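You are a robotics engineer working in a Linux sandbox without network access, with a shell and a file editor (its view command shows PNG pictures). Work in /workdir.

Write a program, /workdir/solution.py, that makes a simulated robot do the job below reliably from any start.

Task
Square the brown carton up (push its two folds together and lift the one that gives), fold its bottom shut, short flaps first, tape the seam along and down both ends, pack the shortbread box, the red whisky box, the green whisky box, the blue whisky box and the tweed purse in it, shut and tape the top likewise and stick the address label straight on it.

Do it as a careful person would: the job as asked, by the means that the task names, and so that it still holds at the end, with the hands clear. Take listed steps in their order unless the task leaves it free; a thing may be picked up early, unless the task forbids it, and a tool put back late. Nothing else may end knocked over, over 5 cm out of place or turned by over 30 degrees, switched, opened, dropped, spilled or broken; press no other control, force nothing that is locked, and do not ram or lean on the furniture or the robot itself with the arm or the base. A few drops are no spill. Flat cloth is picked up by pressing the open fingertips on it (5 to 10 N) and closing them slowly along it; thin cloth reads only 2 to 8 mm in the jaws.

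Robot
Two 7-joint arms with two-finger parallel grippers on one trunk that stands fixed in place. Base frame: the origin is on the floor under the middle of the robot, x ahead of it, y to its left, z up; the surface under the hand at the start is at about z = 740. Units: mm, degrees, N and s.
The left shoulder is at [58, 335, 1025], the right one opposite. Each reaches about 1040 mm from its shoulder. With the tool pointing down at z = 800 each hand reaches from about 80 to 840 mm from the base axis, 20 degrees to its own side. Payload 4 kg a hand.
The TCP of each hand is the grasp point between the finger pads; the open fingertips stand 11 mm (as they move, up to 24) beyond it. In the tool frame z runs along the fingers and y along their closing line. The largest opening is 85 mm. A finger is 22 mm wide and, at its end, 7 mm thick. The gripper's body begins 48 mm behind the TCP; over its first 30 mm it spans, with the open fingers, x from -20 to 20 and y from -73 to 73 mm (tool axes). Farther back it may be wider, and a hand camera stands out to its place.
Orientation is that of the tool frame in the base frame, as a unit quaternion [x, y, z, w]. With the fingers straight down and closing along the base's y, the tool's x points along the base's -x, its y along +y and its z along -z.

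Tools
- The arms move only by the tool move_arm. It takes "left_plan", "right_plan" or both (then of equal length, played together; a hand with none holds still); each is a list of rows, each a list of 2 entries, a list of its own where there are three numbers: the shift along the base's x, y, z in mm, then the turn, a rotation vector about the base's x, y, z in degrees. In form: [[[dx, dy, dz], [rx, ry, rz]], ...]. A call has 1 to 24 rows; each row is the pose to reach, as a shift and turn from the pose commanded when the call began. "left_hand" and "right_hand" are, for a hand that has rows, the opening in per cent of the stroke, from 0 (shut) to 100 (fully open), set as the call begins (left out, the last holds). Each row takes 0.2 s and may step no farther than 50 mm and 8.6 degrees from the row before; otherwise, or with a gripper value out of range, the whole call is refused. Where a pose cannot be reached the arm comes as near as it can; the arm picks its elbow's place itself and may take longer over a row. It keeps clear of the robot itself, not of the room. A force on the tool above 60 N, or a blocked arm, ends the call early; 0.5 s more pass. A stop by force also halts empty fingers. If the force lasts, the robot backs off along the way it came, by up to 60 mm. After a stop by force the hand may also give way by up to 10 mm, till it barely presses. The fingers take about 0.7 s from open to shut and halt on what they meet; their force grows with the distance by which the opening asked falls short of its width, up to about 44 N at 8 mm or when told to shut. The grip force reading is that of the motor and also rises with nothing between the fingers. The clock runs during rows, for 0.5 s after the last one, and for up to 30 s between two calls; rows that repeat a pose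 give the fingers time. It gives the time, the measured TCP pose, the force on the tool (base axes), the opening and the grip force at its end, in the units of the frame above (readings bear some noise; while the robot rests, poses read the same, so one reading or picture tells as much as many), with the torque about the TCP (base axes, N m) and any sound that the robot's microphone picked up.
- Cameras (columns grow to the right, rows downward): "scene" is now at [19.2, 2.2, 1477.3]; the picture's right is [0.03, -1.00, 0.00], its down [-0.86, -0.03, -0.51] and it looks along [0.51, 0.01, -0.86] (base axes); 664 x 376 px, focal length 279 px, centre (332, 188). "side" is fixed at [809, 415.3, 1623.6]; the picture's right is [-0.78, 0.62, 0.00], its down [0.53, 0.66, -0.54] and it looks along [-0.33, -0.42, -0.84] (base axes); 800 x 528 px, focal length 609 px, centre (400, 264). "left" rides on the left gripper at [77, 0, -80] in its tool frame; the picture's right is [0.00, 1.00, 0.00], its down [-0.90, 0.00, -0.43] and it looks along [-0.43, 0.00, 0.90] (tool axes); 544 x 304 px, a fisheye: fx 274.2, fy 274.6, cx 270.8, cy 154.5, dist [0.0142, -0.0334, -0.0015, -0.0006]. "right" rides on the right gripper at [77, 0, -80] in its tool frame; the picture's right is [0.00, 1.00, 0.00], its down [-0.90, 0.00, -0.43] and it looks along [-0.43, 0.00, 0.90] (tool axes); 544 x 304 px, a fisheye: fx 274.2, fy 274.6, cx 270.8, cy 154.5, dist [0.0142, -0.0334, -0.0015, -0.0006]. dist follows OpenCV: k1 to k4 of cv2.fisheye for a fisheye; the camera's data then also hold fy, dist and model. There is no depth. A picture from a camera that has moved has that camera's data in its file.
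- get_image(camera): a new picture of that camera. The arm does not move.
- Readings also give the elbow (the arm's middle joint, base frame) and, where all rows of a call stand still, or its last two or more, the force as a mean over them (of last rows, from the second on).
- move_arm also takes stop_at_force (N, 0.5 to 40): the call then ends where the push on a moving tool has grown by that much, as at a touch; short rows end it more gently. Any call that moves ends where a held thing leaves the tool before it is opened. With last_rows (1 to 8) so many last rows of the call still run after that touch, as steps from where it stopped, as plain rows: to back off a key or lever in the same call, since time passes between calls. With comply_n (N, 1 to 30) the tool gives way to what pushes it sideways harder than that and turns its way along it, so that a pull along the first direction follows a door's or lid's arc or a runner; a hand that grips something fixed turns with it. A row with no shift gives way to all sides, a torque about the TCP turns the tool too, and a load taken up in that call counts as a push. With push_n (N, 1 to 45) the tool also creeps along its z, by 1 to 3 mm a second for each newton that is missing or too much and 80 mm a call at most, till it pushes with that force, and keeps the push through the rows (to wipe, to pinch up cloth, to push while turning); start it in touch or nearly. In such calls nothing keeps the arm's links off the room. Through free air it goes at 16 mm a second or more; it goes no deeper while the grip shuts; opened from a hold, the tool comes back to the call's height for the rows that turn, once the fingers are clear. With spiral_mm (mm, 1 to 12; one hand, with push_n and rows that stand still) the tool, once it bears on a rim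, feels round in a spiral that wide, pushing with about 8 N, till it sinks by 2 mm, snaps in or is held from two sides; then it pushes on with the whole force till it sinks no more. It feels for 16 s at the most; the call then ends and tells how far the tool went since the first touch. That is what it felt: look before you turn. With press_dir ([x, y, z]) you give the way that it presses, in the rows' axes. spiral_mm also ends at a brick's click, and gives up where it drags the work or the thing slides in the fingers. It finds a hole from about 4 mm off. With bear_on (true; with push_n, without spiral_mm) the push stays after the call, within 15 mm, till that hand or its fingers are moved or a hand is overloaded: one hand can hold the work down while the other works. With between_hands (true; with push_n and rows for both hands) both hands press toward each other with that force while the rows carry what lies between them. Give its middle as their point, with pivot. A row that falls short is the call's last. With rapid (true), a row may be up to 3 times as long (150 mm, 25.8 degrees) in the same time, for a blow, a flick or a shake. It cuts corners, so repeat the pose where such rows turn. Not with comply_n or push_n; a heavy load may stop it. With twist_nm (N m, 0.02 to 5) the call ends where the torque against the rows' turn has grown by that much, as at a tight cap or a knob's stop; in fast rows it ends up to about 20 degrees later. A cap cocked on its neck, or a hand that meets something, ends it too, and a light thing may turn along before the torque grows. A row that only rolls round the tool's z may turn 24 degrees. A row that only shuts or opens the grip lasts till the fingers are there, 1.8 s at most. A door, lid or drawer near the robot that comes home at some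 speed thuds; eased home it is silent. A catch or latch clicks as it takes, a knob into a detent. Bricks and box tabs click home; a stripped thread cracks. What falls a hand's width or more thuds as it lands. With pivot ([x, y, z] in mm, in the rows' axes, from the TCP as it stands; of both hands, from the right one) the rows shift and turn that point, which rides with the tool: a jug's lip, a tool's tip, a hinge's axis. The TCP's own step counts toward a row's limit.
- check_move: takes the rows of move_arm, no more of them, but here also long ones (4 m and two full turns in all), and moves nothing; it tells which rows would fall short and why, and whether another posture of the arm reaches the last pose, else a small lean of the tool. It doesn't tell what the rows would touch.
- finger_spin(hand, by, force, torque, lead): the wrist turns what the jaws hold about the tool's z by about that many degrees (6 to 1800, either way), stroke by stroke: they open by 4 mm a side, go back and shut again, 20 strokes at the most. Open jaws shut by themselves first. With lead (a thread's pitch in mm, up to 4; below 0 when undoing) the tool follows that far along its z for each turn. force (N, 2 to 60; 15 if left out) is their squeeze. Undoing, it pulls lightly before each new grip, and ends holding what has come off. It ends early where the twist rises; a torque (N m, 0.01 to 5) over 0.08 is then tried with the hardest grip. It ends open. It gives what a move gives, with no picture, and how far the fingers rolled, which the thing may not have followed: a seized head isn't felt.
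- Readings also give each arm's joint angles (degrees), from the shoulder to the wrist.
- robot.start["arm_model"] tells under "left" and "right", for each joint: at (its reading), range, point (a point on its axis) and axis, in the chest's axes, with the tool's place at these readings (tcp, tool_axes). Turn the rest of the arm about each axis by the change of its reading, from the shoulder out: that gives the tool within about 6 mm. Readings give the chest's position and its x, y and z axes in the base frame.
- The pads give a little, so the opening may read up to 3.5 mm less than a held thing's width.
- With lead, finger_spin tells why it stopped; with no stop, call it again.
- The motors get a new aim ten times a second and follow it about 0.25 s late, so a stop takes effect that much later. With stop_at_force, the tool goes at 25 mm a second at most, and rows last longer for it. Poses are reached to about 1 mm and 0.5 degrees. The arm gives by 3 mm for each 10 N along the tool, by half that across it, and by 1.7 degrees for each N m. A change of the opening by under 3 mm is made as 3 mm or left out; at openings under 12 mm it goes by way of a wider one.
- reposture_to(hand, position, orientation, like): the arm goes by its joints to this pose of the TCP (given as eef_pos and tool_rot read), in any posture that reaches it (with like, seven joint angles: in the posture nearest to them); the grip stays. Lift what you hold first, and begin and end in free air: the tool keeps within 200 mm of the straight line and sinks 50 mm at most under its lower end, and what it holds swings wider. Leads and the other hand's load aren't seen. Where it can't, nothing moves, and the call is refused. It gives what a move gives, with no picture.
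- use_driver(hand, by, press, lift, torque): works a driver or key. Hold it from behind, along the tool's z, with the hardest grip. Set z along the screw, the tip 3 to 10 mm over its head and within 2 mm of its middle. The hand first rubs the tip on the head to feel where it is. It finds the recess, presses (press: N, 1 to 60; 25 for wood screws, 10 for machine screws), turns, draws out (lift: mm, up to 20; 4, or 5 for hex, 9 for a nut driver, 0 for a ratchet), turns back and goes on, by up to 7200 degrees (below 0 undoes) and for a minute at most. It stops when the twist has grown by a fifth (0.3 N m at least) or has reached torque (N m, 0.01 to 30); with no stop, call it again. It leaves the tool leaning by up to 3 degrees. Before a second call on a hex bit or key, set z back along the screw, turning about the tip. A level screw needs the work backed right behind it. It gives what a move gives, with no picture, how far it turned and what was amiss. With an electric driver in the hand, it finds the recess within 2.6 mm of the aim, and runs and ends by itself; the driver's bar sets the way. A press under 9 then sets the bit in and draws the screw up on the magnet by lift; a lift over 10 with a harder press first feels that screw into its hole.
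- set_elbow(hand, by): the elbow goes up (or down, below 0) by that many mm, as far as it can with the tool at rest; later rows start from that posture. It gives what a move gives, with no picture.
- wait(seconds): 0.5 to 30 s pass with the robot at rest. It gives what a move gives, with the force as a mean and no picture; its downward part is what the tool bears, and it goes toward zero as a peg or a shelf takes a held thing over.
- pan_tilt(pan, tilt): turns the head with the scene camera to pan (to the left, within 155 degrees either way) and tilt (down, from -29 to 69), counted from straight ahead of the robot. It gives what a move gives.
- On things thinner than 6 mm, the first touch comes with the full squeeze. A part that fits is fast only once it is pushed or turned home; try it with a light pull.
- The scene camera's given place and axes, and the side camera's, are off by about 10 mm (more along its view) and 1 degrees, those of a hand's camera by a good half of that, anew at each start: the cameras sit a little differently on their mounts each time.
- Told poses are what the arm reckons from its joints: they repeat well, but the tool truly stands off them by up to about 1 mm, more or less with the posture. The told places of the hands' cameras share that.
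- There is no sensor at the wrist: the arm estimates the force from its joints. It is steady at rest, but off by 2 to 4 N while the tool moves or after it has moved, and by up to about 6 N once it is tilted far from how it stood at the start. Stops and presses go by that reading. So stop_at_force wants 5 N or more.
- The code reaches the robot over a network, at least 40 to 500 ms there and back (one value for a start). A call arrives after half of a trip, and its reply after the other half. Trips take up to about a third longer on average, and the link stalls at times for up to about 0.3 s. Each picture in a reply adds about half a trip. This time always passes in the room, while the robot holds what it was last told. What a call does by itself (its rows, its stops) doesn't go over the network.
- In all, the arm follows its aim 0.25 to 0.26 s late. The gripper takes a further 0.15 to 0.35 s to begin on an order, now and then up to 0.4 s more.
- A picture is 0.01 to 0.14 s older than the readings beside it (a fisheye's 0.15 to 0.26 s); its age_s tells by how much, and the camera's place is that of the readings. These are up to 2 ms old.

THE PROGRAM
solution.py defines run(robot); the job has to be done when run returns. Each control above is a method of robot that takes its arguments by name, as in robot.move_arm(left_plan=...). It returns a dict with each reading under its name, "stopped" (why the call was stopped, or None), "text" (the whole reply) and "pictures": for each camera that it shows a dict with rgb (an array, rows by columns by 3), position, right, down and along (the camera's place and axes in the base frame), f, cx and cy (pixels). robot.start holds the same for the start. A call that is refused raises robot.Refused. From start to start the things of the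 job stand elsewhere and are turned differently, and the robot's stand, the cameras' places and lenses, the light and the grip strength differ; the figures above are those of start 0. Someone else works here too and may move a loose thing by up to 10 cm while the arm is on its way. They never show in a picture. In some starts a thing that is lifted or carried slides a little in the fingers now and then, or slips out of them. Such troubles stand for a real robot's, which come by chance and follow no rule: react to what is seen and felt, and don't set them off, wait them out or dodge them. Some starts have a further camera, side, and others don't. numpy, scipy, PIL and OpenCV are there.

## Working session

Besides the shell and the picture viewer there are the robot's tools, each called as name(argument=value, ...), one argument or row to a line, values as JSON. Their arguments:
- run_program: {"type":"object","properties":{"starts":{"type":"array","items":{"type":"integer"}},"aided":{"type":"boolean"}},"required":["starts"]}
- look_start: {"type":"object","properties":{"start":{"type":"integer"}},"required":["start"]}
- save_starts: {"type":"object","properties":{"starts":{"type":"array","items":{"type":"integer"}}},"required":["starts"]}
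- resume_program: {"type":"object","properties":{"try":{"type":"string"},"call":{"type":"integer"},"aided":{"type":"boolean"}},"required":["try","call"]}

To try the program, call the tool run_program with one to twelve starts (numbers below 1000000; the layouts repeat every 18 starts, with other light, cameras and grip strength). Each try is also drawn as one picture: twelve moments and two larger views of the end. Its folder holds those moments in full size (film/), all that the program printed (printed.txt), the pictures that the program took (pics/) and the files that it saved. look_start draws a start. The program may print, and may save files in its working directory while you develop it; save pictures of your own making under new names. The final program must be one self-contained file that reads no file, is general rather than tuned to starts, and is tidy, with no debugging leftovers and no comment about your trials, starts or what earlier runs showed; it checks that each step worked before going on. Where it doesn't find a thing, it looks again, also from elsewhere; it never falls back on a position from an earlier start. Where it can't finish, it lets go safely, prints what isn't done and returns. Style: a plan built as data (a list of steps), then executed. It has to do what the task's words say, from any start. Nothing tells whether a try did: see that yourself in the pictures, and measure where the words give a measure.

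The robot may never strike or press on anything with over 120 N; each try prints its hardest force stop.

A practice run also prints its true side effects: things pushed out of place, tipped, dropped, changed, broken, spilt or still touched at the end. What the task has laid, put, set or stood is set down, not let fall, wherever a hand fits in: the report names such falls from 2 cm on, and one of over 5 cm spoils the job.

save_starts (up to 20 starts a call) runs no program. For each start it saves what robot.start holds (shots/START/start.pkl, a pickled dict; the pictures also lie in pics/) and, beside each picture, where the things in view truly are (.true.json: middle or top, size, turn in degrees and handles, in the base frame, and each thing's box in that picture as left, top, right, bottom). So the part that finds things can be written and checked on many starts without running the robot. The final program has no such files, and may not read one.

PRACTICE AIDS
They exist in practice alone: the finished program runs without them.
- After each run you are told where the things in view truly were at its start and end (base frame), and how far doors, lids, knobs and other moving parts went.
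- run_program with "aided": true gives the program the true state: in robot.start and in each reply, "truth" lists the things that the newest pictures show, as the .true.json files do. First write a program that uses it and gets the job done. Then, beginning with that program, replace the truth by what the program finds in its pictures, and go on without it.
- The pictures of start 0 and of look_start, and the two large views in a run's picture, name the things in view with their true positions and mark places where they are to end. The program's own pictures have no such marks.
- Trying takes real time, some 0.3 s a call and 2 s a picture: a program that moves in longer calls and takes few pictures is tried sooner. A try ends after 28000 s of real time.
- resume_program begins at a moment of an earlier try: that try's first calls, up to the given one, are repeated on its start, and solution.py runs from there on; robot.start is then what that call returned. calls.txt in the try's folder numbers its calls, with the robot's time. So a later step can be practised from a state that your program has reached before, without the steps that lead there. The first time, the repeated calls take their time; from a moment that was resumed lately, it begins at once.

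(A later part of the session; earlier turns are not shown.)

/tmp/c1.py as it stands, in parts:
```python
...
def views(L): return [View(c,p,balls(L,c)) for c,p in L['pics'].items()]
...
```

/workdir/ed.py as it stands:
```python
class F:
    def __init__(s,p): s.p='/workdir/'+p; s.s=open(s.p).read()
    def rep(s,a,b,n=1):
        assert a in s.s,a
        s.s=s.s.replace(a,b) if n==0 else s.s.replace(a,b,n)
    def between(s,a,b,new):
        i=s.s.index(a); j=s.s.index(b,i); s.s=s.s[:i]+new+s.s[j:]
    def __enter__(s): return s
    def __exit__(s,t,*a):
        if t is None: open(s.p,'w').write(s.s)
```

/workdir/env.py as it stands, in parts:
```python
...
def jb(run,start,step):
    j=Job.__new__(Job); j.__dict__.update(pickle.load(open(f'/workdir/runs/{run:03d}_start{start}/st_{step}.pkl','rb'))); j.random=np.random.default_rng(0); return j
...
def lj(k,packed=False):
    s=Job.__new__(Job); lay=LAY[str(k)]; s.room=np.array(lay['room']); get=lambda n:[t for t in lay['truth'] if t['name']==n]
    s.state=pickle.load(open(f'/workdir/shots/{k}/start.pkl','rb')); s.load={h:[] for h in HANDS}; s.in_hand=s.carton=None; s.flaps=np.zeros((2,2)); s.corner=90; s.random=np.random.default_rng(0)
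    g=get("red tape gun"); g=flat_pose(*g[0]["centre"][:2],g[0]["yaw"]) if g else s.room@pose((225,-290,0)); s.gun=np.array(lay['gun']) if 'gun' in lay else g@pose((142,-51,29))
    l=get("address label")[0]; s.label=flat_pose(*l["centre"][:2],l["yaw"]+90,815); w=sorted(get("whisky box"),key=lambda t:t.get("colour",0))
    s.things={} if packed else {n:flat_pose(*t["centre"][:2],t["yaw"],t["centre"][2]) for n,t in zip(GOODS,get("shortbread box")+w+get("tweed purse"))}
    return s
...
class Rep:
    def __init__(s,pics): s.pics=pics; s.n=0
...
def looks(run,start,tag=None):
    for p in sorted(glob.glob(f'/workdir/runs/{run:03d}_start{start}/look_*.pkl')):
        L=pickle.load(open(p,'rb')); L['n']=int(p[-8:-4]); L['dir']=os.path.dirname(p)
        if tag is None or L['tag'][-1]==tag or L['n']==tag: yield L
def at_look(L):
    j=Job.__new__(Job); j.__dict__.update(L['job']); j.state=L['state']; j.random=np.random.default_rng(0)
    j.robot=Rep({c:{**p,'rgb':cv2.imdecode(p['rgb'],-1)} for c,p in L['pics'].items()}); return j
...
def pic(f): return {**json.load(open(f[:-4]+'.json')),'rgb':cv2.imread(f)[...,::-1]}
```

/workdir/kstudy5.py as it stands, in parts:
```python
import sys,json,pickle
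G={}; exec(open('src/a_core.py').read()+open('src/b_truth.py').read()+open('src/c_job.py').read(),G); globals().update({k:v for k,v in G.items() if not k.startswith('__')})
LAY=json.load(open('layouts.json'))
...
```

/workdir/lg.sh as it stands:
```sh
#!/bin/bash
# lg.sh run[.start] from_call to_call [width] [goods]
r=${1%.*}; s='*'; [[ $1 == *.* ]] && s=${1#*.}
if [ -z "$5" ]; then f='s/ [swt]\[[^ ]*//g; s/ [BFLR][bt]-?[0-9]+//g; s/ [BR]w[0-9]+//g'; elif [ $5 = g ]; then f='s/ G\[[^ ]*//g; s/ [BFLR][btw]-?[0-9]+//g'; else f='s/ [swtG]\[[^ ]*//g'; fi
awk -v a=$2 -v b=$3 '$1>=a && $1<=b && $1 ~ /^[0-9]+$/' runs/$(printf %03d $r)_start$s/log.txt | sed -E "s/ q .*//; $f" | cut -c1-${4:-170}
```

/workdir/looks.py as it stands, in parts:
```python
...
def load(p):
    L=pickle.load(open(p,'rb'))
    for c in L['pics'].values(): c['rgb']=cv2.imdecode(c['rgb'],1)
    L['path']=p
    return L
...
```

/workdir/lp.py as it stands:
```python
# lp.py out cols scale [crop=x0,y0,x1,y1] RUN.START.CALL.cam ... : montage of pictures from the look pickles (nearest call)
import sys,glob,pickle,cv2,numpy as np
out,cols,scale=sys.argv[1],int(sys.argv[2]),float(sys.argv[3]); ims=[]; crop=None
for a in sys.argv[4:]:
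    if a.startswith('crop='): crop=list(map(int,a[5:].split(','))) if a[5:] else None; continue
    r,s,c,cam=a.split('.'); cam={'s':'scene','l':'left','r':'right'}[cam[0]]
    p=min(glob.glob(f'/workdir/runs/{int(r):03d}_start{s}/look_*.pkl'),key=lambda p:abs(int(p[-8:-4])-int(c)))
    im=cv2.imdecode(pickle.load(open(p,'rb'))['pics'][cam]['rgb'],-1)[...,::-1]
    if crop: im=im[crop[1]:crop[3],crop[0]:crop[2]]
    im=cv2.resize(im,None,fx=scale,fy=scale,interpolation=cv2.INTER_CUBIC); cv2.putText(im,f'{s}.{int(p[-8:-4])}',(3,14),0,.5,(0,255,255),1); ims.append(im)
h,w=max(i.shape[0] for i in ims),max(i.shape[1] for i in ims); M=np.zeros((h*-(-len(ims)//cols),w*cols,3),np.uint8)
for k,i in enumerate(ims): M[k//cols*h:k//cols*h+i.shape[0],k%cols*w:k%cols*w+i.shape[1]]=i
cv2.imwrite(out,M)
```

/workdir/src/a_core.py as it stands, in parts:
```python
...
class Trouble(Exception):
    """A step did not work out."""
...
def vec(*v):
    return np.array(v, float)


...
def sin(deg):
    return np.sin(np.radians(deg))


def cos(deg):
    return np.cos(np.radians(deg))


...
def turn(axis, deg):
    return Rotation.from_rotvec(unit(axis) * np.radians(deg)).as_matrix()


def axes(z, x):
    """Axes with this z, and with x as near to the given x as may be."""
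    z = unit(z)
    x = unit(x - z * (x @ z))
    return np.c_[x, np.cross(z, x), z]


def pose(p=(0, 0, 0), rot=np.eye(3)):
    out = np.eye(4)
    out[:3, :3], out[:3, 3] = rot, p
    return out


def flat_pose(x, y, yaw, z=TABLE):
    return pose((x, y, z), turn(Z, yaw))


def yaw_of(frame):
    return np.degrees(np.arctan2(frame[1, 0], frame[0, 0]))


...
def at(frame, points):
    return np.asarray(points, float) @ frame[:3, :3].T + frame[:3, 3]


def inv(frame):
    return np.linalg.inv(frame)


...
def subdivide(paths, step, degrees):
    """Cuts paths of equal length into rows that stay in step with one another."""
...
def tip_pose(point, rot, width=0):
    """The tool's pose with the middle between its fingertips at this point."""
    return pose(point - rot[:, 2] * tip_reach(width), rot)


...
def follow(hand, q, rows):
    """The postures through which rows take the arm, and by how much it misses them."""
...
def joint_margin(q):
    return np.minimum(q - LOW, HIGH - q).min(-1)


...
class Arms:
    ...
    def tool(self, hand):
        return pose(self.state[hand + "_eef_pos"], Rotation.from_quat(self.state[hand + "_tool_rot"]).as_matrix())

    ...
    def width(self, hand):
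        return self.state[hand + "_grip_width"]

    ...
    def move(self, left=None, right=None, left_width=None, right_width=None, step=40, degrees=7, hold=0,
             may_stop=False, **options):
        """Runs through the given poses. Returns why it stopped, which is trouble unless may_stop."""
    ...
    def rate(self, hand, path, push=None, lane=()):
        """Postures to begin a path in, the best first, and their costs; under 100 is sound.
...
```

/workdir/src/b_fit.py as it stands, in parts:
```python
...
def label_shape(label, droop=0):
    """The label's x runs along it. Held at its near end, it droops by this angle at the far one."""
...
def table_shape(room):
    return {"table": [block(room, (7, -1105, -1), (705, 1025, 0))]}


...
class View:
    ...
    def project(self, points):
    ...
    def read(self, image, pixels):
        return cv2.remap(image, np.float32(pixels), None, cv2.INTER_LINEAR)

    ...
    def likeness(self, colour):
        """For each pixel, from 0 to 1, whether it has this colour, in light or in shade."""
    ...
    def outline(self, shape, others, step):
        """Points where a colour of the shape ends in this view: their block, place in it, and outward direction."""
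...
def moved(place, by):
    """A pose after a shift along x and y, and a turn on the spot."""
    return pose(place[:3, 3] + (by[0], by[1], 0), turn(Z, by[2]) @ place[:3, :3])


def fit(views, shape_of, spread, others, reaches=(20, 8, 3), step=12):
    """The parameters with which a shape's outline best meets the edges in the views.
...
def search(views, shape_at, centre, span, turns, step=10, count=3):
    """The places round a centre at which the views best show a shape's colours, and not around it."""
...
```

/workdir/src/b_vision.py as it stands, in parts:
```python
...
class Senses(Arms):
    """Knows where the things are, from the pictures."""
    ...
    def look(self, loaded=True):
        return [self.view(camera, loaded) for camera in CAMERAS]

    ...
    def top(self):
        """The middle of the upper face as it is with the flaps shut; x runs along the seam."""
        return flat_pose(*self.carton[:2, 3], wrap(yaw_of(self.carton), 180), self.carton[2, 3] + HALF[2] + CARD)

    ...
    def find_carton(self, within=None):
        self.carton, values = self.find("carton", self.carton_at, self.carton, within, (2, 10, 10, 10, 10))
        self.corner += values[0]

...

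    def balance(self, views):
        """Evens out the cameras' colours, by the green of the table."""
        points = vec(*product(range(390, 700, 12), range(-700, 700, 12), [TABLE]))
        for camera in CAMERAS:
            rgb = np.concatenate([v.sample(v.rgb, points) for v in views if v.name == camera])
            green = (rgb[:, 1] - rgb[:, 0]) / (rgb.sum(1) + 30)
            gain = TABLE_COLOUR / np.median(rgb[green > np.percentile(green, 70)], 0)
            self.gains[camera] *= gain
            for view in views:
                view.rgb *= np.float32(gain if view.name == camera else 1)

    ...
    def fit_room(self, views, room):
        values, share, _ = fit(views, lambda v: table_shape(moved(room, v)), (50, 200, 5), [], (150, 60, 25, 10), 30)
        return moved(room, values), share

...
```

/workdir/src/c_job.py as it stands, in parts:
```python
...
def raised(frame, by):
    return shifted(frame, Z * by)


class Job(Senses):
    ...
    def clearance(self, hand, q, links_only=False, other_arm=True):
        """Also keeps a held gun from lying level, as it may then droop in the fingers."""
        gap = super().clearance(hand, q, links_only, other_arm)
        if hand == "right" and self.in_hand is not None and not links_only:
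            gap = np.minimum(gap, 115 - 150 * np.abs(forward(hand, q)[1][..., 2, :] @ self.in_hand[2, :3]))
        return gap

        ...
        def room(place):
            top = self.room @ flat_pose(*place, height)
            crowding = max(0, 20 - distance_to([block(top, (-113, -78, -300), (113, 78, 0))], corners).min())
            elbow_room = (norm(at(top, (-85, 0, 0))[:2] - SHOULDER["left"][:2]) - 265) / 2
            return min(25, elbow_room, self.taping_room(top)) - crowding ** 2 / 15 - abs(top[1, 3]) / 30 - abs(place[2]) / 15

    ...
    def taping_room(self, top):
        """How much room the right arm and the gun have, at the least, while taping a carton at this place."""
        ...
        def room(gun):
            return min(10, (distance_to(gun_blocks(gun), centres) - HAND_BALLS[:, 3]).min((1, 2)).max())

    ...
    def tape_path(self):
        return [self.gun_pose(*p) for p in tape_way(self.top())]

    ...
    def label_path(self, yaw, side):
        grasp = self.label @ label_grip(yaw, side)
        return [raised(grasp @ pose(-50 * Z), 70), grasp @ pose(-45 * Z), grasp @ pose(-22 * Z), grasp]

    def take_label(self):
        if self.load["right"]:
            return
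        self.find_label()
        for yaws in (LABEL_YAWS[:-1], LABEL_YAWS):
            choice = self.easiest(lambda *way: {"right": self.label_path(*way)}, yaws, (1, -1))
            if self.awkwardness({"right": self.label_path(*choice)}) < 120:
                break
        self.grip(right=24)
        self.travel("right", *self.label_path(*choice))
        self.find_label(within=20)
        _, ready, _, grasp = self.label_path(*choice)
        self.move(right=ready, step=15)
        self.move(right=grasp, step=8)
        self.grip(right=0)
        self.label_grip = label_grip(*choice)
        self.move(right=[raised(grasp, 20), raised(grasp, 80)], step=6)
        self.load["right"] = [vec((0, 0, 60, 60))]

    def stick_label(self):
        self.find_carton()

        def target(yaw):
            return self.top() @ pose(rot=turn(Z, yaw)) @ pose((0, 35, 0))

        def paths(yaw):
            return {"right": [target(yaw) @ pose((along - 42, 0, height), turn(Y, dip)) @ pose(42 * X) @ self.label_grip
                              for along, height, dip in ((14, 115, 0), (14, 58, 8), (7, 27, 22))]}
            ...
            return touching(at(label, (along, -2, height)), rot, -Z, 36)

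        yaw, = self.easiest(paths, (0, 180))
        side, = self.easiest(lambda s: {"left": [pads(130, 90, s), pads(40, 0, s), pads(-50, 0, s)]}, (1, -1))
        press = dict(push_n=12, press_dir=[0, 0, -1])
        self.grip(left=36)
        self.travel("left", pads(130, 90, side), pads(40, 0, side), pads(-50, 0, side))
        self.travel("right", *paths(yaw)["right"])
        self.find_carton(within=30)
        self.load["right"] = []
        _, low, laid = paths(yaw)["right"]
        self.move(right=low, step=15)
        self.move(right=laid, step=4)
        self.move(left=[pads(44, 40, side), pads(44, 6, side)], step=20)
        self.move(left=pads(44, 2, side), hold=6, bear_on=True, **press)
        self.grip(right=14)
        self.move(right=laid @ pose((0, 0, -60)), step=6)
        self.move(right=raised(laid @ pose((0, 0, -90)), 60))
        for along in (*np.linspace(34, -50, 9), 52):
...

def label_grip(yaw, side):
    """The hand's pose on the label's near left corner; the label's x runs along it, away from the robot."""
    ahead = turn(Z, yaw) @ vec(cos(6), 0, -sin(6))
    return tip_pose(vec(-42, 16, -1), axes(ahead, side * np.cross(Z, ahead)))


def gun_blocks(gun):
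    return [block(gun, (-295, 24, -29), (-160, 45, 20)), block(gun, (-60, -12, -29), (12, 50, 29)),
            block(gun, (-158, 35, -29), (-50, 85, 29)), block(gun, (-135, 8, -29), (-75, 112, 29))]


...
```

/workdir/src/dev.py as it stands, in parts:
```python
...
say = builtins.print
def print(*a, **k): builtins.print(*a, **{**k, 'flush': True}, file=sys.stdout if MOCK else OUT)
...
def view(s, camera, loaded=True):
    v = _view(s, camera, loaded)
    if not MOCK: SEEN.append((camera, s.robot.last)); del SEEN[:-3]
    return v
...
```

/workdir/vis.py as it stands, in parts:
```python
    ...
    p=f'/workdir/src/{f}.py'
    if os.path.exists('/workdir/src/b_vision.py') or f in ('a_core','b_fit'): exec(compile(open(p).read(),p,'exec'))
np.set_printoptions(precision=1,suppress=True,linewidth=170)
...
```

```bash
cd /workdir && python - <<'E'
from ed import F
with F('src/b_vision.py') as f:
    f.rep('''    def balance(self, views):''','''    def find_held_label(self):
        def grip(v):
            return pose((-48, 22, 0)) @ inv(moved(pose((-48, 22, 0)), v)) @ self.label_grip

        def shape_of(v):
            return label_shape(self.tool("right") @ inv(grip(v)) @ pose(rot=turn(X, v[3])), 26 + v[4])

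        values, share, _ = fit(self.look(loaded=False)[:2], shape_of, (4, 4, 8, 4, 8), [], step=6)
        print("held label", values, round(100 * share))
        if share < 0.45:
            self.load["right"] = []
            raise Trouble("the label is not in the hand")
        self.label_grip = grip(values)

    def balance(self, views):''')
with F('src/c_job.py') as f:
    f.between('''        _, ready, _, grasp = self.label_path(*choice)''','''    def stick_label''','''        self.move(right=self.label_path(*choice)[1], step=15)
        for margin in (7, 10, 13):
            self.label_grip = label_grip(*choice, margin)
            grasp = self.label @ self.label_grip
            self.move(right=grasp, step=8)
            self.grip(right=0)
            if self.width("right") < 2.3:
                self.move(right=[raised(grasp, 20), raised(grasp, 80)], step=6)
                self.load["right"] = [vec((0, 0, 60, 60))]
                return
            self.grip(right=24)
        self.move(right=self.label_path(*choice)[1], step=8)
        raise Trouble("the fingers catch the label's stand")

''')
    f.rep('''        self.find_carton(within=30)
        self.load["right"] = []''','''        self.find_carton(within=30)
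        self.find_held_label()
        self.load["right"] = []''')
    f.between('def label_grip(yaw, side):','def gun_blocks','''def label_grip(yaw, side, margin=7):
    """The hand's pose on the label's near left corner, with this margin to the plate that it lies on."""
    ahead = turn(Z, yaw) @ vec(cos(6), 0, -sin(6))
    return tip_pose(vec(-32 - margin + 11 * sin(yaw), 15, -1), axes(ahead, side * np.cross(Z, ahead)))


''')
E
./lg.sh 68.12 622 680 200 f | sed -E 's/ [BFLR][bw]-?[0-9]+//g'; awk '/== tape2/{f=1} f' runs/068_start12/log.txt | grep -E 'fit|NOROUTE|rate' | cut -c1-130 | head -40
```

```text
622 l384,65,848 F1,1,-2 w85 r522,-292,1029 F4,-1,-3 w22 Bt53 C[396,10,792]y17t90 Ft52 Lt89 Rt89 
626 l384,65,848 F2,1,-2 w85 r538,-167,1085 F3,-2,-4 w22 Bt53 C[396,10,792]y17t90 Ft52 Lt89 Rt89 
630 l384,65,848 F1,1,-2 w70 r538,-168,1085 F3,-2,-3 w22 Bt53 C[396,10,792]y17t90 Ft52 Lt89 Rt89 
631 l398,120,965 F0,0,-2 w70 r538,-168,1085 F3,-1,-3 w22 Bt53 C[396,10,792]y17t90 Ft52 Lt89 Rt89 
632 l349,-86,944 F1,2,-1 w70 r538,-168,1085 F2,-1,-3 w22 Bt53 C[396,10,792]y17t90 Ft52 Lt89 Rt89 
636 l349,-86,870 F0,0,7 w72 r538,-168,1085 F2,-1,-3 w22 Bt78 C[396,10,792]y17t90 Ft78 Lt89 
637 l349,-86,859 F1,4,16 w73 r538,-168,1085 F3,-1,-3 w22 Bt90 C[396,10,792]y17t90 Ft90 Lt90 
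644 l349,-86,859 F1,4,18 w74 r685,14,951 F4,-1,-4 w22 Bt90 C[396,10,792]y17t90 Ft90 Lt90 ['the right forearm leant on something, up to 30 N']
645 l349,-86,859 F1,2,18 w73 r672,14,950 F5,-1,-4 w22 Bt90 C[396,10,792]y17t90 Ft90 Lt90 ['the right forearm leant on something, up to 24 N']
646 l349,-85,860 F1,2,18 w73 r664,16,948 F9,2,-3 w22 Bt90 C[396,10,792]y17t90 Ft90 Lt90 ['the right forearm leant on something, up to 26 N', 'heard: rip']
647 l349,-85,860 F1,2,18 w73 r661,17,948 F10,1,-2 w22 Bt90 C[396,10,792]y17t90 Ft90 Lt90 ['the right forearm leant on something, up to 26 N', 'heard: rip']
648 l349,-85,860 F1,2,18 w73 r658,15,946 F11,0,-3 w23 Bt90 C[396,10,792]y17t90 Ft90 Lt90 ['the right forearm leant on something, up to 24 N']
649 l349,-86,860 F0,2,18 w73 r621,1,1021 F5,-1,1 w22 Bt90 C[396,10,792]y17t90 Ft90 Lt90 ['the right forearm leant on something, up to 21 N']
650 l349,-86,860 F1,2,18 w73 r562,-18,1043 F5,-1,8 w22 Bt90 C[396,10,792]y17t90 Ft90 Lt90 
651 l349,-86,860 F1,2,18 w73 r562,-18,1043 F5,-1,11 w22 Bt90 C[396,10,792]y17t90 Ft90 Lt90 
652 l349,-86,860 F1,2,18 w73 r461,-49,1044 F7,-3,13 w22 Bt90 C[396,10,792]y17t90 Ft90 Lt90 ['heard: snap']
653 l348,-83,878 F0,0,1 w70 r461,-49,1045 F4,0,2 w22 Bt88 C[396,10,792]y17t90 Ft89 Lt90 Rt90 ['stopped in row 2 (left hand): the held thing left the tool']
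654 l349,-86,889 F0,1,-1 w70 r461,-49,1045 F4,0,2 w22 Bt88 C[396,10,792]y17t90 Ft89 Lt90 Rt90 
655 l412,2,877 F1,5,-3 w0 r461,-49,1045 F4,-1,2 w22 Bt89 C[396,10,792]y17t90 Ft89 Lt90 Rt90 
656 l411,1,867 F-1,5,18 w0 r460,-49,1045 F4,0,0 w22 Bt89 C[396,10,792]y17t90 Ft90 Lt90 Rt90 
657 l411,1,867 F-1,5,18 w0 r346,-84,1050 F4,0,10 w22 Bt53 C[396,10,792]y17t90 Ft90 Lt90 Rt90 
658 l411,1,867 F-1,5,18 w0 r337,-88,1050 F4,0,13 w22 Bt53 C[396,10,792]y17t90 Ft90 Lt90 Rt90 
659 l411,1,867 F-2,5,19 w0 r232,-121,1027 F4,1,-2 w22 Bt52 C[396,10,792]y17t90 Ft90 Lt90 Rt90 
660 l411,1,867 F-1,5,19 w0 r178,-137,1004 F2,-1,-3 w22 Bt52 C[396,10,792]y17t90 Ft90 Lt90 Rt90 
661 l411,1,867 F-1,5,18 w0 r145,-147,943 F0,0,-3 w22 Bt52 C[396,10,792]y17t90 Ft90 Lt90 Rt90 
662 l411,1,867 F-1,5,18 w0 r149,-145,944 F-4,-2,-3 w23 Bt52 C[396,10,792]y17t90 Ft90 Lt90 Rt90 
663 l411,1,867 F-1,5,18 w0 r152,-144,909 F-6,-4,-1 w23 Bt52 C[396,10,792]y17t90 Ft90 Lt90 Rt90 
664 l411,1,867 F-1,5,18 w0 r220,-124,970 F-1,-3,-5 w24 Bt52 C[396,10,792]y17t90 Ft90 Lt90 Rt90 
665 l411,1,867 F-1,5,18 w0 r239,-118,980 F0,-2,-2 w24 Bt52 C[396,10,792]y17t90 Ft90 Lt90 Rt90 
666 l411,1,867 F-1,4,18 w0 r258,-112,990 F-2,-4,0 w24 Bt52 C[396,10,792]y17t90 Ft90 Lt90 Rt90 
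667 l411,1,867 F-1,4,18 w0 r260,-112,1070 F2,0,-3 w22 Bt52 C[396,10,792]y17t90 Ft90 Lt90 Rt90 
668 l402,31,930 F-1,1,-4 w0 r261,-112,1070 F3,-2,-3 w22 Bt52 C[396,10,792]y17t90 Ft53 Lt89 Rt89 
669 l403,31,930 F-1,0,-4 w0 r345,-177,1089 F4,-1,-2 w22 Bt48 C[421,9,792]y23t90 Ft53 Lt89 Rt89 
670 l403,31,930 F-1,1,-4 w0 r521,-292,1029 F3,-2,-3 w22 Bt48 C[421,9,792]y23t90 Ft53 Lt89 Rt89 
671 l402,31,930 F-1,0,-3 w0 r410,-344,788 F3,0,2 w22 Bt48 C[421,9,792]y23t90 Ft53 Lt89 Rt89 
672 l402,31,930 F0,1,-4 w0 r416,-377,770 F2,0,1 w22 Bt48 C[421,9,792]y23t90 Ft53 Lt89 Rt89 
673 l402,31,930 F0,1,-4 w0 r416,-377,768 F2,-1,2 w22 Bt48 C[421,9,792]y23t90 Ft53 Lt89 Rt89 
674 l402,31,930 F0,1,-4 w0 r416,-377,768 F2,-1,2 w42 Bt48 C[421,9,792]y23t90 Ft53 Lt89 Rt89 
675 l402,31,930 F-1,1,-4 w0 r416,-377,868 F0,-1,1 w42 Bt48 C[421,9,792]y23t90 Ft53 Lt89 Rt89 
679 l402,31,930 F0,1,-4 w85 r416,-377,867 F0,-1,1 w85 Bt48 C[421,9,792]y23t90 Ft53 Lt89 Rt89 
  fit 612 tape gun 601,-395,769 y5 v-2,-2,-1 87% d[1.4 2.1 0.7]
  rate right 306
  rate right 12
  fit 618 tape gun 602,-395,769 y5 v1,-1,0 87% d[1.  2.  0.5]
  fit 625 carton 421,-63,794 y17 v1,-1,1,0,0,4,-2,0 88% d[0.5 0.3 0.2]
  rate right 311
  fit 629 held gun 491,-185,908 y-155 v1,4,0 60% d[0.6 2.  0.8]
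  fit 629 held gun 490,-185,904 y-158 v0,-1,0 60% d[0.7 1.2 0.8]
  fit 629 held gun 489,-186,888 y-157 v0,-16,0 38% d[0.9 3.1 1. ]
  fit 629 held gun 473,-129,907 y123 v-18,-6,0 15% d[3.4 2.3 1.9]
  fit 629 held gun 452,-48,947 y112 v-45,-15,0 1% d[8. 4. 2.]
  rate left 31
  rate left 23
  rate left 34
  rate left 32
  rate left 28
  rate left 23
  rate left 23
  fit 635 carton 421,-63,794 y17 v0,1,0,0,-3,0,-2,2 96% d[0.5 0.4 0.3]
  fit 640 carton 421,-63,794 y17 v0,0,0,0,0,0,0,0 94% d[0.5 0.7 0.5]
  fit 643 held gun 490,-185,904 y-157 v0,-4,0 83% d[1.4 1.3 1.6]
  rate right 13
  fit 678 carton 452,-60,794 y23 v31,2,6,1,0,0,0,0 80% d[0.7 0.4 0.4]
  rate right 2
  rate left 0
  fit 692 tape gun 608,-393,769 y6 v5,0,0 88% d[0.5 1.  0.3]
  rate right 508
  rate right 12
  fit 697 tape gun 608,-394,769 y5 v0,-1,0 88% d[0.6 1.3 0.4]
  fit 704 carton 453,-60,794 y23 v1,0,0,0,0,0,2,0 82% d[0.5 0.4 0.3]
  rate right 541
  fit 709 carton 453,-61,794 y23 v0,0,0,0,0,0,2,0 81% d[0.5 0.4 0.3]
  rate right 543
  fit 714 carton 453,-61,794 y23 v0,0,0,0,0,0,2,0 80% d[0.5 0.4 0.3]
  rate right 543
  rate right 13
  rate left 2
  rate right 2
```

```bash
cd /workdir && grep -c leant runs/068*/log.txt | tr '\n' ' '; echo; grep -hoE "^[0-9]+ .*\['[^]]*" runs/068_start*/log.txt | sed -E "s/ .*\['/ /" | grep -vE "^[0-9]+ heard: (rip|snap|rip, snap)'$" | grep -v 'held thing left' | cut -c1-110 | head -40; cat > v/t.py <<'E'
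exec(open('/workdir/env.py').read())
for st in (2,3,4,9,11,12,13,14,15,16,17):
    j=jb(68,st,'square'); t=lj(st).room; d=inv(t)@j.room; say(st,d[:2,3],round(yaw_of(d),1),end=' | ')
j=jb(68,12,'tape2'); top=j.top(); say(); say((inv(j.room)@top)[:3,3],yaw_of(inv(j.room)@top), j.taping_room(top))
L=[L for L in looks(68,12,643)][0]; j=at_look(L); top=j.top(); say((inv(j.room)@top)[:3,3],yaw_of(inv(j.room)@top), j.taping_room(top))
path=j.tape_path(); q,c=j.rate('right',path); track,miss=follow('right',q,subdivide([path],45,9)[0])
for i in range(8): say(q[i],round(c[i]),round(joint_margin(track[:,i]).min()),round(miss[i],1),j.clearance('right',track[:,i],True,False).min().round(), j.clearance('right',track[:,i],True,False).argmin())
say(track[:8,0])
E
python v/t.py; grep -E '^(626|644|648|649|650) ' runs/068_start12/log.txt | sed -E 's/.* q [^ ]*//'
```

```text
runs/068_start11/log.txt:0 runs/068_start12/log.txt:6 runs/068_start13/log.txt:0 runs/068_start14/log.txt:0 runs/068_start15/log.txt:0 runs/068_start16/log.txt:0 runs/068_start17/log.txt:0 runs/068_start2/log.txt:0 runs/068_start3/log.txt:0 runs/068_start4/log.txt:0 runs/068_start9/log.txt:0 
245 heard: rip, rip, rip'
250 heard: rip, rip, rip'
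362 stopped in row 11 (left hand): the force on the tool changed by as much as was asked'
392 stopped in row 4 (left hand): the force on the tool changed by as much as was asked'
421 stopped in row 9 (left hand): the force on the tool changed by as much as was asked'
451 stopped in row 11 (left hand): the force on the tool changed by as much as was asked'
482 stopped in row 11 (left hand): the force on the tool changed by as much as was asked'
575 heard: rip, rip, rip'
580 heard: rip, rip, rip'
587 heard: snap, rip, snap'
247 right hand out of reach, approached as far as the arm can: row 16 (row 16: joint 4 at its end (1 is at the
249 right hand out of reach, approached as far as the arm can: row 3 (row 3: joint 4 at its end (1 is at the s
316 heard: rip, rip, rip'
321 heard: rip, rip, rip'
435 stopped in row 10 (left hand): the force on the tool changed by as much as was asked'
466 stopped in row 4 (left hand): the force on the tool changed by as much as was asked'
495 stopped in row 11 (left hand): the force on the tool changed by as much as was asked'
525 stopped in row 11 (left hand): the force on the tool changed by as much as was asked'
556 stopped in row 11 (left hand): the force on the tool changed by as much as was asked'
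644 the right forearm leant on something, up to 30 N'
645 the right forearm leant on something, up to 24 N'
646 the right forearm leant on something, up to 26 N', 'heard: rip'
647 the right forearm leant on something, up to 26 N', 'heard: rip'
648 the right forearm leant on something, up to 24 N'
649 the right forearm leant on something, up to 21 N'
34 stopped (right hand): the arm was blocked (hand on something outside)'
37 stopped (right hand): the arm was blocked (hand on something outside)'
335 heard: rip, rip, rip'
340 heard: rip, rip, rip, rip'
245 heard: rip, rip, rip'
250 heard: rip, rip, rip'
361 stopped in row 11 (left hand): the force on the tool changed by as much as was asked'
392 stopped in row 3 (left hand): the force on the tool changed by as much as was asked'
421 stopped in row 11 (left hand): the force on the tool changed by as much as was asked'
452 stopped in row 11 (left hand): the force on the tool changed by as much as was asked'
484 stopped in row 11 (left hand): the force on the tool changed by as much as was asked'
579 heard: rip, rip, rip'
584 heard: rip, rip, rip'
592 heard: snap, rip, snap, rip, snap, rip, snap, rip'
247 heard: rip, rip, rip'
2 [-1.2  0.9] -0.0 | 3 [1.5 7.3] 0.3 | 4 [  0.2 -10.6] -0.0 | 9 [ 3.5 -6.9] 0.3 | 11 [-0.4  3.6] -0.4 | 12 [-1.5 -1.9] -0.4 | 13 [-2.  13.2] -0.3 | 14 [ 4.2 -9.4] 0.4 | 15 [-2.8  3.1] -0.4 | 16 [ 3.9 -8.2] 0.3 | 17 [ 3.4 -8.7] 0.2 | 
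[175.    5.1 107. ] 11.999999999999988 25.299075004646454
[175.1   4.3 107. ] 12.42761574626271 23.479745796878092
[-44.8  91.1 -82.1  79.9 -24.2  74.4  99.6] 361 11 0.0 -26.0 8
[ -26.1   65.2  -26.5   79.9  112.8 -105.8  -50.9] 347 11 0.0 -26.0 8
[ -29.2   66.8  -32.8   79.9  116.4 -101.8  -52.8] 347 11 0.0 -26.0 8
[-32.1  68.7 -38.9  79.9 120.2 -98.  -54.9] 348 11 0.0 -26.0 8
[-34.7  70.9 -44.8  79.9 124.  -94.2 -57.2] 360 9 0.0 -26.0 8
[-44.3  87.9 -77.1  79.9 -29.4  76.4 103.6] 385 7 0.0 -26.0 8
[ -22.8   63.9  -20.    79.9  109.2 -109.9  -49.2] 374 7 0.0 -26.0 8
[-45.1  94.4 -87.1  79.9 -18.9  72.8  95.3] 400 6 0.0 -26.0 8
[[-44.8  91.1 -82.1  79.9 -24.2  74.4  99.6]
 [-40.4  91.7 -81.   73.5 -24.8  75.6  96.9]
 [-35.7  92.4 -79.9  66.2 -25.5  77.3  93.8]
 [-30.8  93.1 -79.   58.  -26.1  79.4  90.2]
 [-25.3  94.1 -78.1  48.4 -26.7  82.4  86. ]
 [-23.5  95.6 -77.   49.6 -27.1  78.7  85.4]
 [-21.3  97.1 -76.   50.1 -27.7  75.4  84.5]
 [-18.8  98.7 -75.1  49.9 -28.4  72.5  83.3]]
 -34,71,-43,78,-56,95,123
 -9,90,-40,47,-65,83,94
 -10,88,-39,54,-66,82,99
 -14,80,-43,65,-65,82,109
 -18,78,-46,74,-60,84,127
```

```bash
cd /workdir && awk '$1>=26 && $1<=40 && $1 ~ /^[0-9]+$/' runs/068_start13/log.txt | sed -E 's/ [swtCG]\[[^ ]*//g; s/ [BFLR][btw]-?[0-9]+//g' | cut -c1-200; grep -E 'fit [0-9]+ (shortbread|flat carton)' runs/068_start13/log.txt | cut -c1-120 | head -24;  awk '$1>=435 && $1<=443 && $1 ~ /^[0-9]+$/' runs/068_start13/log.txt | sed -E 's/ [wtCG]\[[^ ]*//g; s/ [BFLR][btw]-?[0-9]+//g' | cut -c1-330; awk '/== pack1/{f=1} f' runs/068_start13/log.txt | grep easiest | head -3
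```

```text
26 l330,400,1080 F0,0,0 w85 r330,-400,1080 F1,1,-1 w85  q -86,34,-113,103,-149,-92,-30 -85,36,-114,103,32,93,148
27 l330,400,1080 F-1,0,0 w85 r401,20,975 F-2,-1,-1 w85  q -86,34,-113,103,-149,-92,-30 8,54,-82,79,50,91,95
29 l330,400,1080 F0,0,0 w85 r458,28,855 F0,0,-1 w85  q -86,34,-113,103,-149,-92,-30 5,67,-80,85,66,79,3
31 l330,400,1080 F0,0,0 w85 r497,10,935 F-1,0,-2 w85  q -86,34,-113,103,-149,-92,-30 9,55,-70,74,54,84,-90
33 l330,400,1080 F0,1,-1 w85 r505,150,1235 F-1,-4,-3 w85  q -86,34,-113,103,-149,-92,-30 -18,50,-83,84,-19,27,-72
34 l330,400,1080 F0,1,0 w85 r654,-41,1316 F2,-4,-2 w85 ['stopped (right hand): the arm was blocked (hand on something outside)'] q -86,34,-113,103,-149,-92,-30 -40,43,-96,92,-94,-15,-42
35 l330,400,1080 F0,0,0 w85 r657,-43,1320 F-1,-2,1 w85  q -86,34,-113,103,-149,-92,-30 -40,42,-95,92,-91,-13,-48
36 l330,400,1080 F0,0,0 w85 r657,-43,1320 F-1,-2,1 w85  q -86,34,-113,103,-149,-92,-30 -40,42,-95,92,-90,-13,-49
37 l330,399,1080 F-1,0,-1 w85 r656,-120,1308 F-17,-26,-10 w87 ['stopped (right hand): the arm was blocked (hand on something outside)'] q -86,34,-113,103,-149,-92,-30 -51,39,-100,95,-102,-19,-45
38 l331,399,1080 F-1,0,0 w85 r655,-117,1313 F-16,-25,-11 w87  q -86,34,-113,103,-149,-92,-30 -51,38,-100,94,-102,-19,-46
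39 l331,399,1080 F-1,0,0 w85 r655,-117,1313 F-16,-25,-11 w87  q -86,34,-113,103,-149,-92,-30 -51,38,-100,94,-102,-19,-46
40 l331,400,1079 F-2,0,0 w85 r330,-400,1080 F1,0,0 w85  q -86,34,-113,103,-149,-92,-30 -87,34,-113,103,-149,-92,-30
  fit 11 flat carton 454,95,740 y-87 v13,3,-6 96% d[1.1 0.8 0.4]
  fit 11 flat carton 461,-57,740 y93 v-4,-4,-6 95% d[1.  0.8 0.4]
  fit 11 flat carton 457,46,740 y-87 v4,-10,6 54% d[1.2 4.2 0.6]
  fit 11 flat carton 329,-43,740 y3 v20,-14,0 40% d[1.6 2.3 0.8]
  fit 48 flat carton 461,-57,740 y93 v-11,-10,-6 96% d[1.  0.8 0.4]
  fit 48 flat carton 454,95,740 y-87 v17,-2,-6 96% d[1.1 0.9 0.4]
  fit 48 flat carton 454,95,740 y-87 v-18,10,6 96% d[1.1 0.8 0.4]
  fit 48 flat carton 456,43,740 y-87 v-4,6,-6 54% d[1.3 4.2 0.6]
  fit 72 flat carton 441,85,740 y-87 v-12,-8,0,3,-4,-11,-1,0,0 98% d[0.3 0.3 0.1]
  fit 80 shortbread box 604,-637,758 y136 v-3,-3,1 4% d[15.5 15.7  9.4]
  fit 80 shortbread box 616,-634,758 y171 v-2,-1,0 8% d[11.  10.9  9.2]
  fit 80 shortbread box 634,-649,758 y3 v-9,-3,0 9% d[12.1 10.3  9.4]
  fit 80 shortbread box 654,-649,758 y170 v-1,-3,0 5% d[19.8  8.4  9.8]
  fit 84 shortbread box 603,-650,758 y148 v-3,-4,1 6% d[16.  14.7  9.2]
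  fit 84 shortbread box 624,-650,758 y4 v-6,-4,1 13% d[8.  8.9 8.5]
  fit 84 shortbread box 607,-646,758 y111 v0,0,0 0% d[20. 20. 10.]
  fit 84 shortbread box 625,-649,758 y38 v-6,-4,-1 18% d[9.2 7.8 7.1]
  fit 88 shortbread box 620,-609,758 y147 v1,1,0 11% d[16.4 11.9  8.9]
  fit 88 shortbread box 630,-620,758 y4 v-13,2,1 16% d[7.7 8.7 8.9]
  fit 88 shortbread box 653,-644,758 y169 v-2,-10,-1 7% d[19.8  8.9  9.7]
  fit 88 shortbread box 652,-637,758 y98 v-3,9,-1 16% d[6.9 5.9 9.1]
  fit 98 flat carton 440,84,740 y-87 v12,2,-6 96% d[0.9 0.8 0.4]
  fit 98 flat carton 448,-67,740 y94 v-4,-5,-5 96% d[1.  0.9 0.4]
  fit 98 flat carton 441,84,740 y-87 v-23,2,6 96% d[1.  0.8 0.4]
435 l450,80,972 F-2,0,0 w0 r330,-400,1080 F-1,1,-2 w0 s[562,400,758]y-172t0  q -27,33,-76,109,-142,-44,29 -87,34,-114,103,-149,-92,-30
436 l450,80,972 F-2,0,0 w77 r330,-400,1080 F-1,1,-2 w0 s[562,400,758]y-172t0  q -27,33,-76,109,-142,-44,29 -87,34,-114,103,-149,-92,-30
437 l630,290,1037 F-2,0,-1 w77 r330,-400,1080 F-1,0,-2 w0 s[562,400,758]y-172t0  q -27,31,-58,88,-132,-58,-18 -87,34,-114,103,-149,-92,-30
438 l563,398,856 F1,0,0 w77 r330,-400,1080 F0,1,-2 w0 s[562,400,758]y-172t0  q -29,48,-48,88,-133,-68,-41 -87,34,-114,103,-149,-92,-30
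442 l564,398,807 F-14,-3,50 w87 r329,-401,1080 F0,-2,-2 w0 s[562,400,758]y-172t0  q -24,52,-42,91,-127,-62,-48 -87,34,-114,103,-149,-92,-30
443 l563,397,970 F0,0,-1 w77 r330,-400,1080 F0,0,-2 w0 s[562,400,758]y-172t0  q -31,40,-53,79,-140,-80,-32 -87,34,-114,103,-149,-92,-30
  easiest 307:['left',-1,1,(0,0)] 308:['left',1,-1,(0,0)] 312:['left',1,1,(0,0)] 314:['left',-1,-1,(0,0)]
  easiest 125:['left',-1,1,(0,9)] 126:['left',1,-1,(0,9)] 131:['left',1,1,(0,9)] 150:['left',-1,-1,(0,9)] 343:['left',1,-1,(12,0)] 356:['left',-1,-1,(12,0)] 357:['left',-1,1,(12,0)] 359:['left',1,1,(12,0)] 549:['left',-1,1,(0,-9)]
  easiest 306:['left',-1,1,(0,0)] 308:['left',1,-1,(0,0)] 312:['left',1,1,(0,0)] 336:['left',-1,-1,(0,0)]
```

```bash
cd /workdir && python lp.py v/a.png 2 1.3 68.13.441.l 68.13.434.s; cat survey_test.py | head -40; ls runs/068_start13/pics | grep png | head -16 | tr '\n' ' '
```

```text
exec(open('/workdir/vis.py').read())
cal={}
for run in RUNS:
    t0=time.time()
    try: j,Ls=surveyed(run)
    except Trouble as e: print(run,e); continue
    J=Ls[6]['job']; g=([t for l in Ls for t in truth(l,'red tape gun')]+[dict(centre=[0,0],yaw=0)])[0]; J['gun']=flat_pose(*g['centre'][:2],g['yaw'])@pose((142,-51,29)); cal[run]=j.mounts,j.gains
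    print(run[9:],'room',ints(off(j.room,J['room'])),'flat',ints(off(j.flat,J['flat'])),'gun',ints(off(j.gun@pose((-180,35,0)),J['gun']@pose((-180,35,0)))),'lab',ints(off(j.label,J['label'])),*[n[0]+ints(off(p,J['things'][n],180)) for n,p in j.things.items()],round(time.time()-t0))
    d={}
    for n in j.notes: d.setdefault(n[0][:2],[]).append(round(100*n[3]))
    print('     ',' '.join(k+ints(v) for k,v in d.items()))
pickle.dump(cal,open('/workdir/v/cal.pkl','wb'))
000_left.png 000_right.png 000_scene.png 000_side.png 006_scene.png 008_scene.png 010_scene.png 011_left.png 012_right.png 019_left.png 022_left.png 028_left.png 036_right.png 040_right.png 043_right.png 056_scene.png 
```

View /workdir/v/a.png

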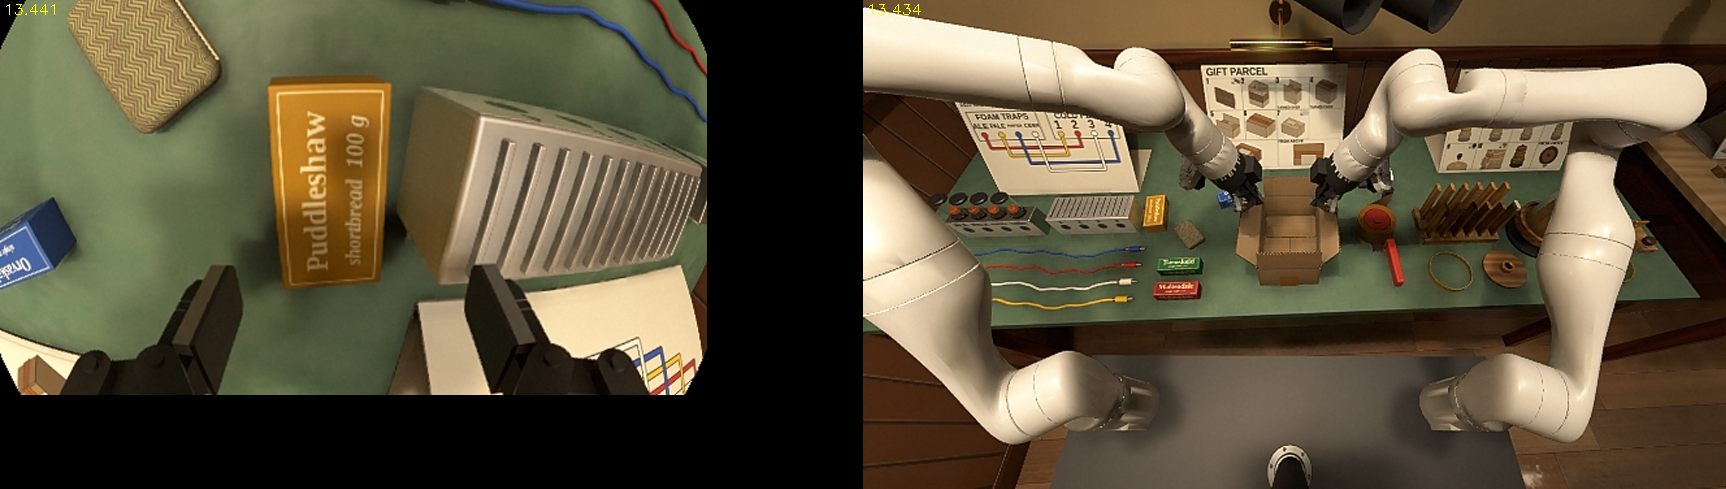

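```bash
cd /workdir && cat > v/t.py <<'E'
exec(open('/workdir/env.py').read())
L=next(looks(68,13,441)); j=at_look(L); v=j.view('left'); room=lj(13).room
def back(px,z):
    r=optimize.least_squares(lambda p:v.project(at(room,[p[0],p[1],z]))-np.array(px)/1.3,[330,400]); return r.x
say('bottom far',back((397,212),0))
for z in (50,60,70): say(z,'top near',back((478,118),z),'top far',back((440,283),z))
say('bottom near',back((424,88),0),'box',back((392,80),36),back((381,283),36), at(inv(room)@lj(13).things['shortbread box'],[(55,-27.5,0),(-55,-27.5,0)]))
# first survey
d='runs/068_start13/pics/'
j=Job.__new__(Job); st=pickle.load(open('runs/068_start13/st_square.pkl','rb'))
class R: start=st['state']
Senses.__init__(j,R); views=[]
for f in ('010_scene','008_scene','006_scene','011_left','012_right'):
    c=f[4:]; j.robot=Rep({c:pic(d+f+'.png')}); views.append(j.view(c))
j.balance(views)
r,=search(views, table_shape, flat_pose(300, 0, 0), (200, 0), range(-21, 22, 3), 20, 1)
for a in range(-240,241,80):
    f,s=j.fit_room(views,r@pose(Y*a)); say(a,(inv(room)@f)[:2,3],round(yaw_of(inv(room)@f),1),round(s,2))
say(room[:2,3],at(inv(room),[(654,-41,1316),(656,-120,1308)]))
E
python v/t.py; grep -B3 -A3 '^33 ' runs/068_start13/log.txt | cut -c1-80
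```

```text
bottom far [347.1 413.3]
50 top near [273.9 426.1] top far [365.2 427.8]
60 top near [272.2 420.3] top far [357.1 421.9]
70 top near [270.6 414.4] top far [349.  415.9]
bottom near [268.9 417.1] box [263.6 387.6] [374.8 398.6] [[265.  388.2  18. ]
 [374.6 397.8  18. ]]
  rate right 4
31 l330,400,1080 F0,0,0 w85 r497,10,935 F-1,0,-2 w85 Bb0 Bt0 Bw178 C[441,85,742]
  rate right 2
33 l330,400,1080 F0,1,-1 w85 r505,150,1235 F-1,-4,-3 w85 C[441,85,742]y-87t0 Lb0
34 l330,400,1080 F0,1,0 w85 r654,-41,1316 F2,-4,-2 w85 C[441,85,742]y-87t0 Lb0 L
35 l330,400,1080 F0,0,0 w85 r657,-43,1320 F-1,-2,1 w85 C[441,85,742]y-87t0 Lb0 L
36 l330,400,1080 F0,0,0 w85 r657,-43,1320 F-1,-2,1 w85 C[441,85,742]y-87t0 Lb0 LTraceback (most recent call last):
  File "/workdir/v/t.py", line 11, in <module>
    class R: start=st['state']
  File "/workdir/v/t.py", line 11, in R
    class R: start=st['state']
                   ~~^^^^^^^^^
KeyError: 'state'
```

```bash
cd /workdir && sed -i "s/start=st\['state'\]/start=next(looks(68,13))['state']/" v/t.py && python v/t.py | tail -8
```

```text
-160 [   6.6 -228.5] 0.4 0.28
-80 [-1.5  4.6] 0.2 0.27
0 [0.6 3.1] 0.4 0.26
80 [1.6 5.9] 0.4 0.28
160 [-0.6 82.9] 0.4 0.24
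240 [  2.2 141.5] 0.4 0.24
[259.4  18. ] [[ 391.   -79.6  576. ]
 [ 388.8 -158.6  568. ]]
```

```bash
cd /workdir && cat >> v/t.py <<'E'
ims=[]
for v in views[:3]+views[3:4]:
    im=np.clip(v.rgb,0,255).astype(np.uint8)[...,::-1].copy(); lk=np.uint8(v.likeness('table')*255*(.3+.7*v.free))[...,None].repeat(3,2)
    for p in v.project(v.outline(table_shape(room),[],30)[2]): cv2.circle(im,tuple(np.int32(p)),1,(0,0,255),-1); cv2.circle(lk,tuple(np.int32(p)),1,(0,0,255),-1)
    ims.append(np.hstack([im,lk]))
cv2.imwrite('v/a.png',np.vstack(ims[1:3]))
E
python v/t.py >/dev/null
```

```text
(no output)
```

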